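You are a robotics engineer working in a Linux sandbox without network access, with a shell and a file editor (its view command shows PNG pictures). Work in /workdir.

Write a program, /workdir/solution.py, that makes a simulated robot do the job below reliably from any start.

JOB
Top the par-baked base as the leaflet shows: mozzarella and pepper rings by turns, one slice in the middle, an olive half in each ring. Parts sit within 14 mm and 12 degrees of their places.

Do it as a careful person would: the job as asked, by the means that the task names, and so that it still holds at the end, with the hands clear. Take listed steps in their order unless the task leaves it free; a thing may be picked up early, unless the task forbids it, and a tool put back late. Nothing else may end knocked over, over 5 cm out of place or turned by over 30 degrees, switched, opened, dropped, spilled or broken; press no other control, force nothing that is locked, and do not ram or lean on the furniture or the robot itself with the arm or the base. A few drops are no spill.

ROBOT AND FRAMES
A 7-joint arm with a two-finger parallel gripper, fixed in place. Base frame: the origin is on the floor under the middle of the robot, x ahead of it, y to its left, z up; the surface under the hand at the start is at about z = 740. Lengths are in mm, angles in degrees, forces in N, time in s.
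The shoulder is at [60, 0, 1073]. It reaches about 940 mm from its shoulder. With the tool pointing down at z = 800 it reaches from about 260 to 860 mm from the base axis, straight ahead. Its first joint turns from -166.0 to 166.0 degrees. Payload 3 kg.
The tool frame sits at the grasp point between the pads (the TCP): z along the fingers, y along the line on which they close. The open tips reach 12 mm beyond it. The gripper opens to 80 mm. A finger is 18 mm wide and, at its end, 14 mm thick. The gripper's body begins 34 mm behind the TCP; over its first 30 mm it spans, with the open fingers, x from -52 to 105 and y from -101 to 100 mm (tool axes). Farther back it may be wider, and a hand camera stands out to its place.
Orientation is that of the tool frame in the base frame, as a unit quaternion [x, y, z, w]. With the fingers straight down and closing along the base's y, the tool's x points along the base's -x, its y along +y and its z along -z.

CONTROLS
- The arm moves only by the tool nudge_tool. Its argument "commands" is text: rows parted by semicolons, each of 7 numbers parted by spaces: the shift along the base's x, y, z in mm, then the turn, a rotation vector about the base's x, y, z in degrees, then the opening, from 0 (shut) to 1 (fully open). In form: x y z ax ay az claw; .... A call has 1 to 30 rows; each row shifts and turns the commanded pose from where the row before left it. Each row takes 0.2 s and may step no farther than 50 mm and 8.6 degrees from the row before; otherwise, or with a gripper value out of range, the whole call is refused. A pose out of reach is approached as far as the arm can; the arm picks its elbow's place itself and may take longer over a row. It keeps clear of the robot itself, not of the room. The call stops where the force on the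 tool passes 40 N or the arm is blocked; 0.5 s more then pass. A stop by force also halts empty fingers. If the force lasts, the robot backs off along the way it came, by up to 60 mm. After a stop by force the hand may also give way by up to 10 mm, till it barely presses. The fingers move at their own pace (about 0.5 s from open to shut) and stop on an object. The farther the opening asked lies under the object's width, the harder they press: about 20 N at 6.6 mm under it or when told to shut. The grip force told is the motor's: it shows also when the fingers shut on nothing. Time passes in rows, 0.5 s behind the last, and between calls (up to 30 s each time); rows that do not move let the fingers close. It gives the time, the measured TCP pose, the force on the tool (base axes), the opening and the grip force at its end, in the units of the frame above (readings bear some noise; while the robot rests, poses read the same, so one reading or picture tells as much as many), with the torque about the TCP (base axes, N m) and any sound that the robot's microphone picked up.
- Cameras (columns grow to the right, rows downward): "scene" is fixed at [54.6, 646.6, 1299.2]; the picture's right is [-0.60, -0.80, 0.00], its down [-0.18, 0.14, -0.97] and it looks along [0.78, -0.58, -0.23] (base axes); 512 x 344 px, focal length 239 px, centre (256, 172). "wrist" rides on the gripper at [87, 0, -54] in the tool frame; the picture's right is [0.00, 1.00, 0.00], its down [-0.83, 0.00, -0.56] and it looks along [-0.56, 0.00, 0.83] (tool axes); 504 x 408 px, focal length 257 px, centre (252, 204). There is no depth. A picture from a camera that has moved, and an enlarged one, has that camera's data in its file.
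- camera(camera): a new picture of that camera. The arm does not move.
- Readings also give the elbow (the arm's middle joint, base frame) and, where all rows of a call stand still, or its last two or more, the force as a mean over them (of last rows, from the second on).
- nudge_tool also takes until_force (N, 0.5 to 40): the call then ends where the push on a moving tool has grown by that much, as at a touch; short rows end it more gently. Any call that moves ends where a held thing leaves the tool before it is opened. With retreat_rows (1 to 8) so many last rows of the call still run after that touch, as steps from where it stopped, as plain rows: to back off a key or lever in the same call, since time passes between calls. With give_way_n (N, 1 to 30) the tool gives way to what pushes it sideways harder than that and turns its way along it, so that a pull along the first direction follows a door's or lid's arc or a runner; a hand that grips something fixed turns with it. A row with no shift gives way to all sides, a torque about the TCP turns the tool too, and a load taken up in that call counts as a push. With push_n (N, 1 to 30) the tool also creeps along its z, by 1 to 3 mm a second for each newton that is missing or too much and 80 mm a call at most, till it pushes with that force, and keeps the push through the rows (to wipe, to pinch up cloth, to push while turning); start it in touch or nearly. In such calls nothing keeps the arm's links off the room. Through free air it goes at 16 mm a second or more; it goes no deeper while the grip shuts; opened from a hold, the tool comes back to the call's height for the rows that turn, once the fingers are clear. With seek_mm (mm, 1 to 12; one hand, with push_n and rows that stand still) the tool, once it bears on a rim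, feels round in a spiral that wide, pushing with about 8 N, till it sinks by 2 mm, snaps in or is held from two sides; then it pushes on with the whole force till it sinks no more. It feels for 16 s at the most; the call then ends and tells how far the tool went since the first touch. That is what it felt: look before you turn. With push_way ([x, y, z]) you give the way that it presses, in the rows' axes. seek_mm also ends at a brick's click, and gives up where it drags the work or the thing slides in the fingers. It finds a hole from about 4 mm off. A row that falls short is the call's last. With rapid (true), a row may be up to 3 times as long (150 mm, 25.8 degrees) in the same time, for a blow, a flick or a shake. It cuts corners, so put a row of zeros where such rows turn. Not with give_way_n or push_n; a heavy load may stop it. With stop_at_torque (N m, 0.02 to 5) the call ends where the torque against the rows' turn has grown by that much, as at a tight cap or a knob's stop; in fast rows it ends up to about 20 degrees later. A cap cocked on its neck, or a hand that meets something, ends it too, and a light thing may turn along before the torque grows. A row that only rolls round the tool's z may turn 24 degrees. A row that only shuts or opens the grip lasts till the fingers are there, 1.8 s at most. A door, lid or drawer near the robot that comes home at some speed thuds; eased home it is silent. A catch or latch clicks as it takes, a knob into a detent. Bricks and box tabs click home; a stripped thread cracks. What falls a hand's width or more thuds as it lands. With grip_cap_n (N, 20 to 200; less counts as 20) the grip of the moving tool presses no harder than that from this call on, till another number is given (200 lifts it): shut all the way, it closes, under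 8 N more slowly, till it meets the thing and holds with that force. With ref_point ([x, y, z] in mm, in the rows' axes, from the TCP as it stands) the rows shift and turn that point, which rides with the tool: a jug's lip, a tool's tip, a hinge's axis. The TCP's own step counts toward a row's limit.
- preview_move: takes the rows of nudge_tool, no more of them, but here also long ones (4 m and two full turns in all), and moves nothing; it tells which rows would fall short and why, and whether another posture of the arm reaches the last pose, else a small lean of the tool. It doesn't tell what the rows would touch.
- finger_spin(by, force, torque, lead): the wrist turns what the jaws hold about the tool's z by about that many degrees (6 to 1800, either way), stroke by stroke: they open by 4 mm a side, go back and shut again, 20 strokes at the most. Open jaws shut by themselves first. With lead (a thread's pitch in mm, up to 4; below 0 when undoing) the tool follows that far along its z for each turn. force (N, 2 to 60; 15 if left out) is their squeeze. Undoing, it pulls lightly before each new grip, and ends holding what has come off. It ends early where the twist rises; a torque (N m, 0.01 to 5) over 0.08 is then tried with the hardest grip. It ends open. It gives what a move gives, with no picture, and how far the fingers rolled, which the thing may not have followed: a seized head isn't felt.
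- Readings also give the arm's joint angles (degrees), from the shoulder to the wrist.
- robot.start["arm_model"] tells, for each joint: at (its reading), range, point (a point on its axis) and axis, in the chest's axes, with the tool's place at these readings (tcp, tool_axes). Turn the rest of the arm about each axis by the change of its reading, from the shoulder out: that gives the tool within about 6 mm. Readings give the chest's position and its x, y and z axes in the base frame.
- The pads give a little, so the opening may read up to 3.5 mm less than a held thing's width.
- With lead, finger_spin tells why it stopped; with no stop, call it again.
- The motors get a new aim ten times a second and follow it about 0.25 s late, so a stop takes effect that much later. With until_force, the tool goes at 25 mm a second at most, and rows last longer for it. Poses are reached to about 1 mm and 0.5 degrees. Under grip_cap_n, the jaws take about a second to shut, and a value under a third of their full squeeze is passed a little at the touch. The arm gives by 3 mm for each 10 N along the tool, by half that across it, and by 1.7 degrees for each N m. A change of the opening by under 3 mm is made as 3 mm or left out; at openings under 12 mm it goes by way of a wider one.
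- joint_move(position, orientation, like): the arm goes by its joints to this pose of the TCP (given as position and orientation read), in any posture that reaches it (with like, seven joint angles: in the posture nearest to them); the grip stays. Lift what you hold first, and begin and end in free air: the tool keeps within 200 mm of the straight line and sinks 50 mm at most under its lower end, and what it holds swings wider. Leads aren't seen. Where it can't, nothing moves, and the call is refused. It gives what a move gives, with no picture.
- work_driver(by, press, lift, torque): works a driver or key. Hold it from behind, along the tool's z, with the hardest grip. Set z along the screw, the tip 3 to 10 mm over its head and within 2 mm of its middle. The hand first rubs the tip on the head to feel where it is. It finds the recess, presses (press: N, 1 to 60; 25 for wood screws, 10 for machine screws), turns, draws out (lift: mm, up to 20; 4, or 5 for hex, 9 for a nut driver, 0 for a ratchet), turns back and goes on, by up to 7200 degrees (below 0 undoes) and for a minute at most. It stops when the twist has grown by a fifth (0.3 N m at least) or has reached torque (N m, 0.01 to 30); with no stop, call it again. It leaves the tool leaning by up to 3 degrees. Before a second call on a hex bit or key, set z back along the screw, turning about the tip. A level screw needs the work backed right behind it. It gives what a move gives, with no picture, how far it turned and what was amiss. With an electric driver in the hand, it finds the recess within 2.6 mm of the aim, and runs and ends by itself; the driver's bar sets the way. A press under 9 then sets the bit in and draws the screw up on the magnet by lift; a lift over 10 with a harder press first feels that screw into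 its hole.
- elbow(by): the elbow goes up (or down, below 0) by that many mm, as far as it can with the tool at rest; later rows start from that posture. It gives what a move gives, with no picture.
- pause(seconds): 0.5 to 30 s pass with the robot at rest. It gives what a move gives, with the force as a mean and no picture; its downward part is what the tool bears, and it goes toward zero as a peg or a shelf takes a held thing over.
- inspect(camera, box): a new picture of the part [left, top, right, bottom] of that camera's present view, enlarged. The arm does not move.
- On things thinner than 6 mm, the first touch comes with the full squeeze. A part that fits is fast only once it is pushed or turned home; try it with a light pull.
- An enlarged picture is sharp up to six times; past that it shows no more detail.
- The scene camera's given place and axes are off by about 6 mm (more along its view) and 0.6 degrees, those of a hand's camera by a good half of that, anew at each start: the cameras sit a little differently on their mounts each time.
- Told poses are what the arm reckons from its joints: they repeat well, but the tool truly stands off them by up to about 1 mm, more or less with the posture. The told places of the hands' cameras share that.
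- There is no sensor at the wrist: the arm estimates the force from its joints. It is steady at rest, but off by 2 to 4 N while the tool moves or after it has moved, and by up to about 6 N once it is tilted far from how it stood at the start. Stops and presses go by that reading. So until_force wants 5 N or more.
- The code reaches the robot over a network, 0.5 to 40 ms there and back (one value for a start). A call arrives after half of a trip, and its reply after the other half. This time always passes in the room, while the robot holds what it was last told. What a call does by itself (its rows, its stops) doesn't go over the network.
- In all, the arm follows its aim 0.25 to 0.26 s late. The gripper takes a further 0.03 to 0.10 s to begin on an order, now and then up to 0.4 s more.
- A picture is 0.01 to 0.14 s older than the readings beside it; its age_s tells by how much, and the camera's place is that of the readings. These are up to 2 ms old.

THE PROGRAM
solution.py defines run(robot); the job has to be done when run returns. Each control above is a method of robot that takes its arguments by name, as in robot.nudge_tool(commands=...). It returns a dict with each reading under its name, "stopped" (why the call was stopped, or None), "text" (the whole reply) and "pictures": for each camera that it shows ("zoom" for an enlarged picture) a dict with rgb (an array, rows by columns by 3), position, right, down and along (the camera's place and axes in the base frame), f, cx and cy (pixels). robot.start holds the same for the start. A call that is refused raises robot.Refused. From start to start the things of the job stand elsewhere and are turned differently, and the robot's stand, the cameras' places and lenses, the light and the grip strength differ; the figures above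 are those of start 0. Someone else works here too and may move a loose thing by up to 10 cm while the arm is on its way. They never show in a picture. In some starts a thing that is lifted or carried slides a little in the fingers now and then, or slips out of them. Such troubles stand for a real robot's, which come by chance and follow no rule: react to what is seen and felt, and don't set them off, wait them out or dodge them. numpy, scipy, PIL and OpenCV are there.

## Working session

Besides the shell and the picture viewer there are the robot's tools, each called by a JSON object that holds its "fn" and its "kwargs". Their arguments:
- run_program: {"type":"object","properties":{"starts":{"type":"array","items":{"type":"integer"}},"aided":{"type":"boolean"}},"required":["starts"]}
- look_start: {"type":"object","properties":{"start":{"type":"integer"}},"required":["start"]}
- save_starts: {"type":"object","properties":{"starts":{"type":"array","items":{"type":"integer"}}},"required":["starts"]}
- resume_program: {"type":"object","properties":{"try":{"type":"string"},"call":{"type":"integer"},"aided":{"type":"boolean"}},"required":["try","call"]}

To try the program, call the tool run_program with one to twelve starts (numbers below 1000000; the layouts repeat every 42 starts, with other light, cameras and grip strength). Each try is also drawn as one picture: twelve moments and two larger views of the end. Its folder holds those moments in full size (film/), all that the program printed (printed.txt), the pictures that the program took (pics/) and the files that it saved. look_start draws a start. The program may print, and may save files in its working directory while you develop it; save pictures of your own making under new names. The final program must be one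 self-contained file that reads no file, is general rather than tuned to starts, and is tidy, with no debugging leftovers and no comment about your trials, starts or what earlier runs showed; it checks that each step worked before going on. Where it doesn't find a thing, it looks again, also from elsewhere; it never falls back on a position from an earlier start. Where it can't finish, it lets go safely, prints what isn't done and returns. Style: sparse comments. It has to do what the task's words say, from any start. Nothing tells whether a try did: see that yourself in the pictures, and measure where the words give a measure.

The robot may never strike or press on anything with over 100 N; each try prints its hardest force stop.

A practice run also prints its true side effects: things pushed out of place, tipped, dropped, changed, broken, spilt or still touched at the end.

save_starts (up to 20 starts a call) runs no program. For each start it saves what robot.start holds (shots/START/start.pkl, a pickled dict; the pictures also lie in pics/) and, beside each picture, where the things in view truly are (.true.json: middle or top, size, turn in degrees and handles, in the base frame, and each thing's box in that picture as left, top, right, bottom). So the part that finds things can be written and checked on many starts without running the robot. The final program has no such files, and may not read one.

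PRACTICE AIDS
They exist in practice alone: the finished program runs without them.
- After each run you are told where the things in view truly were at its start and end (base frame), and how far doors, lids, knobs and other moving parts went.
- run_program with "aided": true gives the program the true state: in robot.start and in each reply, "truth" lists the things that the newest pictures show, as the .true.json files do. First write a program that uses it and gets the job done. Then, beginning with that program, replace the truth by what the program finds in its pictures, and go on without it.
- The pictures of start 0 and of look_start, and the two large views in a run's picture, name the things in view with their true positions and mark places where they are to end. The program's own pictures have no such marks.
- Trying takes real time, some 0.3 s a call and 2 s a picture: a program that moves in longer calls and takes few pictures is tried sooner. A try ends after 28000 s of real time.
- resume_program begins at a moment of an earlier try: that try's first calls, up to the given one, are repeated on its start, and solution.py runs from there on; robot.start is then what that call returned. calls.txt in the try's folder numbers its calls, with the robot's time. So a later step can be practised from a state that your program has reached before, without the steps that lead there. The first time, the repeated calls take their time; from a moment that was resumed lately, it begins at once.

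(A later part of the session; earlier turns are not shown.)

```bash
cd /workdir; ls; wc -l src/*.py; cat src/e_task.py
```

```text
acc_show.sh
dev
lib0.py
meas.py
mont.py
odd.sh
pics
pics.py
runs
shots
solution.py
src
src_023
src_026
src_031
src_033
src_038
start0
truth.py
vis0.py
zoom.py
  269 src/a_vision.py
  332 src/b_world.py
  122 src/c_arm.py
  226 src/d_plan.py
  597 src/e_task.py
 1546 total


CARRY_HEIGHT = CRUST + 13
HOVER = 68.0
TOUCH = 6.0
MAX_HAUL = 170.0
LOOKOUTS = ((0, 275), (0, -275), (0, 0), (-150, 200), (-150, -200), (-60, 420), (-60, -420), (-220, 0),
            (90, 320), (90, -320))


class Stuck(Exception):
    pass


class Cook:
    def __init__(self, robot):
        self.robot, self.arm = robot, Arm(robot)
        self.mount = np.zeros(6)
        self.world = self.held = None
        self.tried_grips, self.visits, self.releases, self.filled = [], [], [], []
        self.tray_homes = {}

    def view(self, picture):
        position = np.array(picture["position"], float) - UP * self.arm.sag
        return View({**picture, "position": position}, self.mount, self.arm.fingers())

    def photo(self):
        return self.view(self.robot.camera(camera="wrist")["pictures"]["wrist"])

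    def close_up(self, whole, point, half_size):
        """An enlarged picture of the surroundings of a point in the present view."""
        size = np.array(whole.picture["rgb"].shape[1::-1])
        half = np.minimum(np.ceil(half_size * whole.scale(point) * size / size[1]), size // 2)
        middle = np.clip(whole.project(point).round(), half, size - half)
        box = [int(v) for v in (*(middle - half), *(middle + half))]
        return self.view(self.robot.inspect(camera="wrist", box=box)["pictures"]["zoom"])

    def from_above(self, point, yaw, distance=350.0):
        self.arm.rise(CRUST + 45)
        self.arm.aim(point, yaw, -20.0, distance, None if self.held else FULL_OPENING)
        return self.photo()

    def from_all_sides(self, point):
        self.arm.rise(CRUST + 45)
        views = []
        for swing in (-75, 30, 135):
            self.arm.aim(point + UP * 5, azimuth(point) + swing, 0.0, 170)
            views.append(self.photo())
        return views

    def seek_base(self):
        """A picture of the whole base from above, and the base in it."""
        def glimpses():
            if self.world:
                yield self.from_above(self.world.base.pos, self.world.facing)
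            yield View(self.robot.camera(camera="scene")["pictures"]["scene"])
            yield self.photo()
            here = azimuth(self.arm.position)
            for bearing in sorted(np.arange(-80.0, 81, 40), key=lambda b: abs(b - here)):
                self.arm.move(420 * heading(bearing) + UP * (TABLE + 340), bearing, 0.0)
                yield self.photo()

        for glimpse in glimpses():
            guess = find_base(glimpse)
            for _ in range(2):
                if not guess:
                    break
                view = self.from_above(guess.pos, azimuth(guess.pos))
                guess = find_base(view)
                if guess and guess.match > 0.75:
                    return view, guess
        raise Stuck("the base was not found")

    def survey(self):
        """Finds everything, and the true seat of the wrist camera."""
        view, base = self.seek_base()
        leaflet = find_leaflet(view, base)
        for skew in (20, -20):
            leaflet = leaflet or find_leaflet(self.from_above(base.pos + 80 * heading(azimuth(base.pos)),
                                                              azimuth(base.pos) + skew), base)
        if not leaflet:
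            raise Stuck("the leaflet was not found")
        self.world = world = World(base, *leaflet)
        self.arm.keep_out = world.leaflet_distance
        views = [view] + self.find_trays()
        for view in views:
            world.update(view)
        landmarks = [p for p in world.parts if p.kind is SLICE] or [p for p in world.parts if p.kind is RING]
        if not landmarks:
            raise Stuck("no toppings were found")
        views += self.from_all_sides(min(landmarks, key=lambda p: np.hypot(*p.pos[:2])).pos)
        for _ in range(2):
            self.mount = calibrate(views, world.parts, self.mount)
            views = [View(view.picture, self.mount, view.hidden_by) for view in views]
            world.base = fit_base(views[0], world.base)
            world.trays = [max((fit_tray(view, tray) for view in views), key=lambda t: t.match)
                           for tray in world.trays]
            world.parts = []
            for view in views:
                world.update(view)
        world.facing, world.leaflet = find_leaflet(views[0], world.base) or leaflet
        world.pattern_yaw = world.facing
        trace("mount", self.mount.round(1), "base", world.base.pos.round(1), "facing %.1f" % world.facing, [sum(p.kind is k for p in world.parts) for k in TOPPINGS], len(world.trays))  #T

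    def find_trays(self):
        """Looks for a tray on either side of the base and returns the pictures."""
        world, views = self.world, []
        world.trays = []
        for side in (-1, 1):
            for ahead, left in ((0, 275), (-50, 340), (-120, 250)):
                centre = world.point(ahead, side * left)
                views.append(self.from_above(centre, world.facing))
                tray = find_tray(views[-1], centre, world.facing)
                if tray and tray.match > 0.7:
                    world.trays.append(tray)
                    break
        return views

    def feel_height(self):
        """Touches a tray's floor until two touches agree; returns how much higher it is than expected."""
        arm, world = self.arm, self.world
        for _ in range(3):
            probe = world.trays and plan_probe(world, arm)
            if not probe:
                break
            position, yaw = probe
            arm.rise(CRUST + 35)
            arm.move(position + UP * HOVER, yaw, 0.0, 0.0)
            if not self.look() or world.clearance(position[None] - UP * (TIP - 2), far=20)[0] < 20:
                continue
            arm.move(position + UP * 16, yaw, 0.0, step=25)
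            errors = [np.inf]
            while len(errors) < 5 and arm.move(position - UP * 8, yaw, 0.0, step=1.2, until_force=TOUCH):
                errors.append(arm.position[2] - position[2])
                arm.move(arm.position + UP * 3, yaw, 0.0)
                if abs(errors[-1] - errors[-2]) < 0.6 and errors[-1] < 7:
                    trace("height", np.round(errors[1:], 1))  #T
                    return np.mean(errors[-2:])
        return 0.0

    def prepare(self):
        self.survey()
        error = self.feel_height()
        self.arm.rise(CRUST + 35)
        if abs(error) > 0.8:
            self.arm.allow_for(error)
            self.survey()

    def overview(self, missing=None):
        """Measures the base and all that is on it from above."""
        world = self.world
        view = self.from_above(world.base.pos, self.arm.yaw if abs(self.arm.yaw - world.facing) < 40 else world.facing,
                               270)
        base = fit_base(view, world.base)
        if base.match < 0.7:
            view, base = self.seek_base()
        moved = spacing(base.pos, world.base.pos) > 5
        world.base = base
        world.update(view, missing)
        outer = [azimuth(p.pos - base.pos) - 45 - world.pattern_yaw for p in world.parts
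                 if p.kind is SLICE and abs(spacing(p.pos, base.pos) - PATTERN_RADIUS) < 6]
        if moved and outer:
            world.pattern_yaw += float(np.median(wrap(np.array(outer), 90)))
        self.filled = [place for kind in TOPPINGS for place in world.places(kind) if self.is_set(place)]
        trace("overview", base.pos.round(1), "m%.2f" % base.match, "MOVED" * int(moved))  #T

    def base_is_in_place(self, view):
        before = self.world.base
        if spacing(view.origin, before.pos) > view.origin[2] - SAUCE + BASE_RADIUS:
            return True
        now = fit_base(view, before)
        return now.seen < 0.25 or (now.match > 0.5 * now.seen and spacing(now.pos, before.pos) < 8)

    def look(self):
        """Takes a picture from where the hand is; returns False if it had to go and look further."""
        world, view = self.world, self.photo()
        if not self.base_is_in_place(view):
            trace("base seems moved")  #T
            self.overview()
            return False
        for tray in world.trays:
            now = fit_tray(view, tray, (6, 4, 3), anchor=1.0)
            if now.seen > 0.3 and now.match < 0.35 * now.seen:
                trace("tray seems moved", tray.kind.name, now.seen, now.match)  #T
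                for view in self.find_trays():
                    world.update(view)
                return False
            if now.seen > 0.3 and spacing(view.origin, tray.pos) < 200:
                tray.pos, tray.yaw = now.pos, now.yaw
        world.update(view)
        return True

    def is_set(self, place):
        """The part that fills a place; the limits widen, within the job's, where it was done over before."""
        tries = sum(done.kind is place.kind and spacing(done.pos, place.pos) < 20 for done in self.releases)
        return self.world.occupant(place, *((9, 9.5) if tries < 3 else (12.5, 11.5)))

    def open_places(self, kind):
        return [place for place in self.world.places(kind) if not self.is_set(place)]

    def loose(self, kind):
        done = [self.is_set(place) for place in self.world.places(kind)]
        return [part for part in self.world.parts if part.kind is kind and part not in done]

    def search(self, kind, rounds):
        """Looks round the table, anew each round, until a loose part of this kind is known."""
        world, here, missing = self.world, self.arm.position, kind if rounds else None
        self.overview(missing)
        if self.loose(kind) or not self.targets(kind):
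            return True
        spots = [world.point(*spot) for spot in LOOKOUTS]
        for spot in sorted(spots[:3], key=lambda s: spacing(s, here)) + spots[3:]:
            view = self.from_above(spot, world.facing + (0, 60, -60)[rounds % 3], (290, 220, 250)[rounds % 3])
            world.update(view, missing)
            if self.loose(kind):
                return True
        return False

    def tries(self, part):
        return sum(spacing(pos, part.pos) < 8 for pos in self.visits)

    def plan(self, part):
        shunned = [yaw for pos, yaw in self.tried_grips if spacing(pos, part.pos) < 12]
        return plan_grip(self.world, self.arm, part, shunned)

    def examine(self, part):
        """Measures the height and slope of a part that may lie on something."""
        found = triangulate(self.from_all_sides(part.pos), part)
        trace("examine", part.kind.name, part.pos.round(1), part.slope.round(2), "->", found.pos.round(1), found.slope.round(2), "m%.2f/%.2f sw%.1f" % (found.match, found.seen, found.swell))  #T
        differs = abs(found.pos[2] - part.pos[2]) > 2 or np.abs([found.slope, part.slope]).max() > 0.12
        if differs and found.match > 0.7 * found.seen and spacing(found.pos, part.pos) < part.kind.radius:
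            vars(part).update(vars(found))

    def hover(self, part):
        """Brings the hand over the part and measures it there; returns whether it was seen."""
        arm = self.arm
        if self.world.is_perched(part) and (part.pos[2] != TRAY_FLOOR or self.tries(part)):
            self.examine(part)
        for _ in range(3):
            grip = self.plan(part)
            arm.rise(CRUST + 35)
            if grip:
                arm.move(grip.position - attitude(grip.yaw, grip.tilt)[:, 2] * HOVER + UP * 0.3 * abs(grip.tilt),
                         grip.yaw, grip.tilt, grip.wide)
            else:
                arm.aim(part.pos, azimuth(part.pos), -10.0, 180)
            part.doubt, before = np.inf, part.pos
            steady = self.look()
            if part not in self.world.parts:
                return False
            if steady and np.isfinite(part.doubt) and spacing(before, part.pos) < 15:
                return True
        trace("hover failed", part.kind.name, part.pos.round(1), part.match)  #T
        self.world.parts.remove(part)
        return False

    def lower(self, position, yaw, tilt):
        """Feels its way down to the pose; returns whether it got there."""
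        arm = self.arm
        for step in (3.0, 1.0):
            arm.move(position, yaw, tilt, step=step, until_force=TOUCH)
            miss = arm.position - position
            if np.linalg.norm(miss) < 1.1 or miss[2] > 2.5:
                break
        return abs(miss[2]) < 1.6 and np.linalg.norm(miss) < 3

    def pick(self, part, grip):
        """Takes the part up to the height for carrying; returns whether it is held."""
        arm, world = self.arm, self.world
        arm.move(grip.position + UP * 16, grip.yaw, grip.tilt, grip.wide, step=25)
        now = fit(self.photo(), part)
        trace("pick", part.kind.name, part.pos.round(1), "yaw %.0f m%.2f" % (part.yaw, part.match), part.slope.round(2) if part.slope.any() else "", "grip %.0f/%.0f w%.0f/%.1f c%.1f" % (grip.yaw, grip.tilt, grip.wide, grip.shut, grip.cost), "now", (now.pos - part.pos)[:2].round(1), "%.2f/%.2f" % (now.match, now.seen))  #T
        self.tried_grips.append((part.pos, grip.yaw))
        if now.match < 0.3 * now.seen or spacing(now.pos, part.pos) > 5:
            return False
        if not self.lower(grip.position, grip.yaw, grip.tilt):
            return False
        slope = np.degrees(np.arctan(heading(arm.yaw) @ part.slope))
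        self.held = Held(part.kind, (part.pos - arm.position) @ arm.axes, part.yaw - arm.yaw, arm.tilt - slope, grip)
        arm.set_jaws(grip.shut, grip_cap_n=200 if part.kind is SLICE else 20)
        for _ in range(3):
            trace("  shut w%.1f F%.1f" % (arm.reading["opening"], arm.reading["grip_force"]))  #T
            if arm.reading["grip_force"] > 0.5 and arm.reading["opening"] > grip.shut - 1.8:
                break
            arm.set_jaws(grip.shut)
        arm.rise(arm.position[2] + max(CARRY_HEIGHT - part.pos[2], 12), step=12)
        if self.check_hand(self.photo()):
            world.parts.remove(part)
            return True
        self.let_go()
        return False

    def check_hand(self, view):
        """Whether the part is still between the fingers; notes how it lies there."""
        held, arm = self.held, self.arm
        expected = held.thing(arm)
        if held.kind is OLIVE:
            view = self.close_up(view, expected.pos + UP * 5, 22)
        found = max((fit(view, expected, reaches) for reaches in ((4, 2.5, 1.5), (9, 5, 2.5, 1.5))),
                    key=lambda t: t.match)
        if held.kind is OLIVE and found.match < 0.7 * found.seen:
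            found = max(found, fit_any_yaw(view, found), key=lambda t: t.match)
        offset = (found.pos - arm.position) @ arm.axes
        in_sight = (found.match > max(0.5 * found.seen, 0.15) and abs(found.swell) < 1.5 and abs(offset[1]) < 5
                    and has_colour(view, found))
        trace("  hand", offset.round(1), "yaw %.1f" % wrap(found.yaw - arm.yaw - 45 * (held.kind is RING), held.kind.period or 1), "m%.2f/%.2f sw%.1f" % (found.match, found.seen, found.swell), in_sight, "w%.1f F%.1f" % (arm.reading["opening"], arm.reading["grip_force"]))  #T
        if in_sight:
            held.offset = offset * [1, 0, 1]
            trust = np.clip((found.match / found.seen - 0.65) / 0.3, 0.2, 1) if held.kind is OLIVE else 1
            held.yaw += trust * wrap(found.yaw - arm.yaw - held.yaw, held.kind.period or 360)
        if held.kind is RING and held.is_square():
            held.yaw = 45.0
        if held.kind is SLICE:
            return in_sight or arm.reading["grip_force"] > 0.4
        return arm.reading["grip_force"] > 1.5

    def let_go(self):
        grip, self.held = self.held.grip, None
        self.arm.set_jaws(grip.wide)

    def set_down(self):
        """Lets the held part down where the hand is."""
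        arm = self.arm
        under = self.held.thing(arm).pos
        floor = self.world.heights(grid(under, 0.0, 45, 45, 3)).max()
        arm.move(arm.position - UP * max(under[2] - floor - 3, 0), step=4, until_force=TOUCH)
        self.let_go()

    def put(self, place):
        """Carries the held part to the place and lets it down; returns where it went, or None if that failed.

        A part that is held askew goes to a tray instead, to be taken anew.
        """
        arm, held, world = self.arm, self.held, self.world
        for _ in range(6):
            on_base = place.pos[2] == SAUCE
            plan = plan_release(world, arm, held, place)
            if on_base and world.trays and (not plan or held.is_askew()):
                place = spare_place(world, held.kind, arm.yaw + held.yaw)
                continue
            if not plan:
                break
            position, yaw = plan
            level = (position + attitude(yaw, held.tilt) @ held.offset)[2]
            if spacing(arm.position, position) > 9 or abs(arm.yaw - yaw) > 20:
                arm.move(position + UP * max(CARRY_HEIGHT - level, 6), yaw, held.tilt, step=30)
                view = self.photo()
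                if not self.check_hand(view):
                    self.let_go()
                    return None
                if on_base and not self.base_is_in_place(view):
                    trace("base seems moved in put")  #T
                    before = world.base.pos
                    self.overview()
                    place = replace(place, pos=place.pos + world.base.pos - before)
                continue
            arm.move(position + UP * 6, yaw, held.tilt, step=8)
            self.lower(position, yaw, held.tilt)
            trace("  put", place.pos.round(1), "drop %.1f" % (level - place.pos[2]), "yaw %.0f" % yaw, (arm.position - position).round(1))  #T
            self.let_go()
            return place
        trace("  set down")  #T
        self.set_down()
        return None

    def transfer(self, part, grip, place):
        """Moves a part to a place and looks at the outcome."""
        arm, world = self.arm, self.world
        source = part.pos
        if not self.pick(part, grip):
            arm.rise(CRUST + 60)
            self.look()
            return
        place = self.put(place)
        arm.rise(arm.position[2] + 12, step=8)
        arm.move(arm.position - arm.axes[:, 2] * (HOVER - 12) + UP * 0.3 * abs(arm.tilt))
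        if place:
            self.releases.append(place)
            self.filled += [place] * int(place.pos[2] == SAUCE)
            world.parts.append(replace(place))
        self.look()
        for p in world.parts: place and p.kind is place.kind and spacing(p.pos, place.pos) < 30 and trace("  ->", (p.pos - place.pos).round(1), "yaw %.1f m%.2f" % (wrap(p.yaw - place.yaw, p.kind.period or 1), p.match))  #T
        if not place:
            trace("  LOST")  #T
            world.update(self.from_above((source + arm.position) / 2 * [1, 1, 0] + UP * SAUCE, world.facing, 290))

    def push(self, part):
        """Slides a part that is too hemmed in for the fingers; returns whether there was a way."""
        arm = self.arm
        stroke = plan_push(self.world, arm, part)
        trace("push", part.kind.name, part.pos.round(1), stroke and (stroke[0].round(1), stroke[1].round(1), "%.0f/%.0f" % stroke[2:]))  #T
        if not stroke:
            return False
        start, end, yaw, tilt = stroke
        arm.move(start + UP * 55, yaw, tilt, 0.0)
        part.doubt = np.inf
        before = part.pos
        if not self.look() or not np.isfinite(part.doubt) or spacing(part.pos, before) > 4:
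            return True
        start, end = start + (part.pos - before), end + (part.pos - before)
        arm.move(start + UP * 14, yaw, tilt, step=20)
        if self.lower(start, yaw, tilt):
            arm.move(end, yaw, tilt, step=3, until_force=2 * TOUCH)
            arm.move(arm.position + (start - end) * 2.5 / spacing(start, end), yaw, tilt)
        arm.rise(arm.position[2] + 14, step=8)
        arm.rise(arm.position[2] + HOVER - 14)
        arm.set_jaws(FULL_OPENING)
        self.look()
        return True

    def slide(self, tray, motion):
        """Takes a tray by its rim and slides it over the table."""
        arm, world = self.arm, self.world
        self.tray_homes.setdefault(tray.kind, tray.pos)
        grip = plan_rim_grip(world, arm, tray)
        trace("slide", tray.kind.name, tray.pos.round(1), "%.1f" % tray.yaw, motion.round(1), grip and (grip.position.round(1), "%.0f c%.1f" % (grip.yaw, grip.cost)))  #T
        if not grip:
            return
        arm.rise(CRUST + 35)
        arm.move(grip.position + UP * HOVER, grip.yaw, grip.tilt, grip.wide)
        grip = self.look() and plan_rim_grip(world, arm, tray)
        if not grip:
            return
        arm.move(grip.position + UP * 16, grip.yaw, grip.tilt, step=25)
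        if self.lower(grip.position, grip.yaw, grip.tilt):
            arm.set_jaws(grip.shut, grip_cap_n=20)
            start = arm.position
            trace("  rim w%.1f F%.1f" % (arm.reading["opening"], arm.reading["grip_force"]))  #T
            arm.move(grip.position + motion, step=5, until_force=15)
            trace("  rim w%.1f F%.1f" % (arm.reading["opening"], arm.reading["grip_force"]), arm.reading["contact_force"])  #T
            arm.set_jaws(grip.wide)
            shift(world.load(tray), (arm.position - start) * [1, 1, 0])
        arm.rise(arm.position[2] + 14, step=8)
        view = self.from_above(tray.pos, world.facing)
        found = find_tray(view, tray.pos, tray.yaw)
        trace("  ->", tray.pos.round(1), found and (found.pos.round(1), "%.1f m%.2f" % (found.yaw, found.match)))  #T
        if found:
            tray.pos, tray.yaw = found.pos, found.yaw
        world.update(view)

    def haul(self, part):
        """Draws the tray of a part that can't be got at nearer; returns whether that promised to help."""
        for tray in self.world.trays:
            if part in self.world.load(tray):
                limit = MAX_HAUL - spacing(tray.pos, self.tray_homes.get(tray.kind, tray.pos))
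                motion = plan_haul(self.world, self.arm, part, tray, limit)
                if motion is not None:
                    self.slide(tray, motion)
                    return True
        return False

    def displaced_trays(self):
        return [tray for tray in self.world.trays if spacing(tray.pos, self.tray_homes.get(tray.kind, tray.pos)) > 15]

    def put_back_trays(self):
        for _ in range(4):
            for tray in self.displaced_trays():
                self.slide(tray, self.tray_homes[tray.kind] - tray.pos)

    def set_aside(self, part):
        grip = self.hover(part) and self.plan(part)
        if grip and self.world.trays:
            self.transfer(part, grip, spare_place(self.world, part.kind, part.yaw))

    def dig_out(self, part):
        """Takes the neighbour that is most in the way aside, and then this part; returns whether there was one."""
        def still_awkward(other):
            grip = plan_grip(self.world, self.arm, part, without=[other])
            return (grip.cost if grip else 20) + 0.02 * spacing(other.pos, part.pos)

        others = [p for p in self.world.parts if p is not part and spacing(p.pos, part.pos) < 70]
        for other in sorted(others, key=still_awkward)[:2]:
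            if other.match < 0.75 * other.seen and other in self.world.parts:
                self.world.parts.remove(other)
            else:
                self.set_aside(other)
            if part in self.world.parts and self.plan(part):
                self.set_aside(part)
                break
        return bool(others)

    def targets(self, kind):
        """The open places of a kind, those farthest from the loose parts first; olives go to their rings."""
        world, places = self.world, self.open_places(kind)
        if kind is OLIVE:
            rings = [world.occupant(replace(place, kind=RING), 14, 45) for place in places]
            places = [replace(place, pos=(3 * ring.pos + place.pos) / 4) for place, ring in zip(places, rings) if ring]
        return places

    def step(self, kind):
        """Sets one part of this kind, or works toward that."""
        world = self.world
        loose = self.loose(kind)

        def urgency(part):
            on_base = spacing(part.pos, world.base.pos) < BOARD_RADIUS + part.kind.radius
            grip = self.plan(part)
            return ((grip.cost if grip else 20) + 3 * self.tries(part)
                    - 30 * on_base - 0.1 * part.pos[2] - 2 * part.match)

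        part = min(loose, key=urgency)
        if not self.hover(part) or part not in self.loose(kind):
            return
        grip, tries = self.plan(part), self.tries(part)
        self.visits.append(part.pos)
        if not grip or (grip.cost > 3.2) != (tries % 3 == 2):
            remedies = [self.push, self.haul, self.dig_out][:1 if grip else 3]
            if any(remedy(part) for remedy in np.roll(remedies, -(tries // 2))) or not grip:
                return
        places = self.targets(kind)
        free = [place for place in places if not any(
            other is not part and spacing(other.pos, place.pos) < 0.85 * (other.kind.radius + kind.radius)
            and not (kind is OLIVE and other.kind is RING or kind is RING and other.kind is OLIVE
                     and spacing(other.pos, place.pos) < 6) for other in world.parts)]
        if free:
            near_home = spacing(part.pos, world.base.pos) < BOARD_RADIUS
            self.transfer(part, grip, (min if near_home else max)(free, key=lambda p: spacing(p.pos, part.pos)))
        elif places:
            self.set_aside(min((p for p in world.parts if p is not part), key=lambda p: spacing(p.pos, places[0].pos)))

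    def top(self):
        """Works through the leaflet's steps until a look from above shows every part in its place."""
        efforts, searches = dict.fromkeys(TOPPINGS, 0), dict.fromkeys(TOPPINGS, 0)
        checked = False
        while True:
            if not all(map(self.is_set, self.filled)):
                trace("seems unfilled")  #T
                self.overview()
            kind = next((k for k in TOPPINGS if self.targets(k) and efforts[k] < 25 and searches[k] < 4), None)
            if not kind:
                if checked:
                    return
                self.put_back_trays()
                self.overview()
                checked = True
                continue
            checked = False
            if self.loose(kind):
                efforts[kind] += 1
                self.step(kind)
            else:
                trace("search", kind.name)  #T
                searches[kind] += not self.search(kind, searches[kind])
                efforts[kind] += 0.5

    def withdraw(self):
        arm = self.arm
        if self.held:
            self.set_down()
        arm.rise(TABLE + 160)
        arm.move(np.hypot(*arm.position[:2]).clip(0, 450) * heading(azimuth(arm.position)) + UP * (TABLE + 260),
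                 azimuth(arm.position), 0.0, FULL_OPENING)

    def report(self):
        for kind in TOPPINGS:
            missing = sum(not self.world.occupant(place, 13, 12) for place in self.world.places(kind))
            if missing:
                print(f"Not done: {missing} x {kind.name} not in place.")
        for tray in self.displaced_trays():
            print(f"Not done: the {tray.kind.name} is not back in its place.")


def calibrate(views, parts, mount):
    """The camera's seat for which the slices and rings stand in the same places in all the views."""
    marks = [part for part in parts if part.kind is not OLIVE]
    sightings = []
    for view in views:
        found = [(i, fit(view, fit(view, mark, (14, 8, 4)))) for i, mark in enumerate(marks)
                 if spacing(view.origin, mark.pos) < 1.5 * (view.origin[2] - mark.pos[2])]
        found = [(i, mark.pos + UP * 5) for i, mark in found if mark.match > 0.7 and not mark.slope.any()]
        if found:
            index, points = (np.array(column) for column in zip(*found))
            weights = [[1 / (0.5 + 0.4 * view.scale(point))] for point in points]
            sightings.append((view.picture, index, points[:, 2:], view.project(points), weights))

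    def misses(x):
        spots = x[6:].reshape(-1, 2)
        return np.concatenate([x[:6] / [4, 4, 4, 0.4, 0.4, 0.4], 0.002 * (x[6:] - start[6:])] + [
            ((View(picture, x[:6]).project(np.hstack([spots[index], z])) - pixels) * weights).ravel()
            for picture, index, z, pixels, weights in sightings])

    start = np.concatenate([mount] + [mark.pos[:2] for mark in marks])
    return least_squares(misses, start, loss="soft_l1", f_scale=1.0).x[:6]


def run(robot):
    cook = Cook(robot)
    try:
        cook.prepare()
        cook.top()
    except Exception as trouble:
        print(f"Stopped: {trouble}.")
    cook.withdraw()
    if cook.world:
        cook.report()
    else:
        print("Not done: nothing was put on the base.")
```

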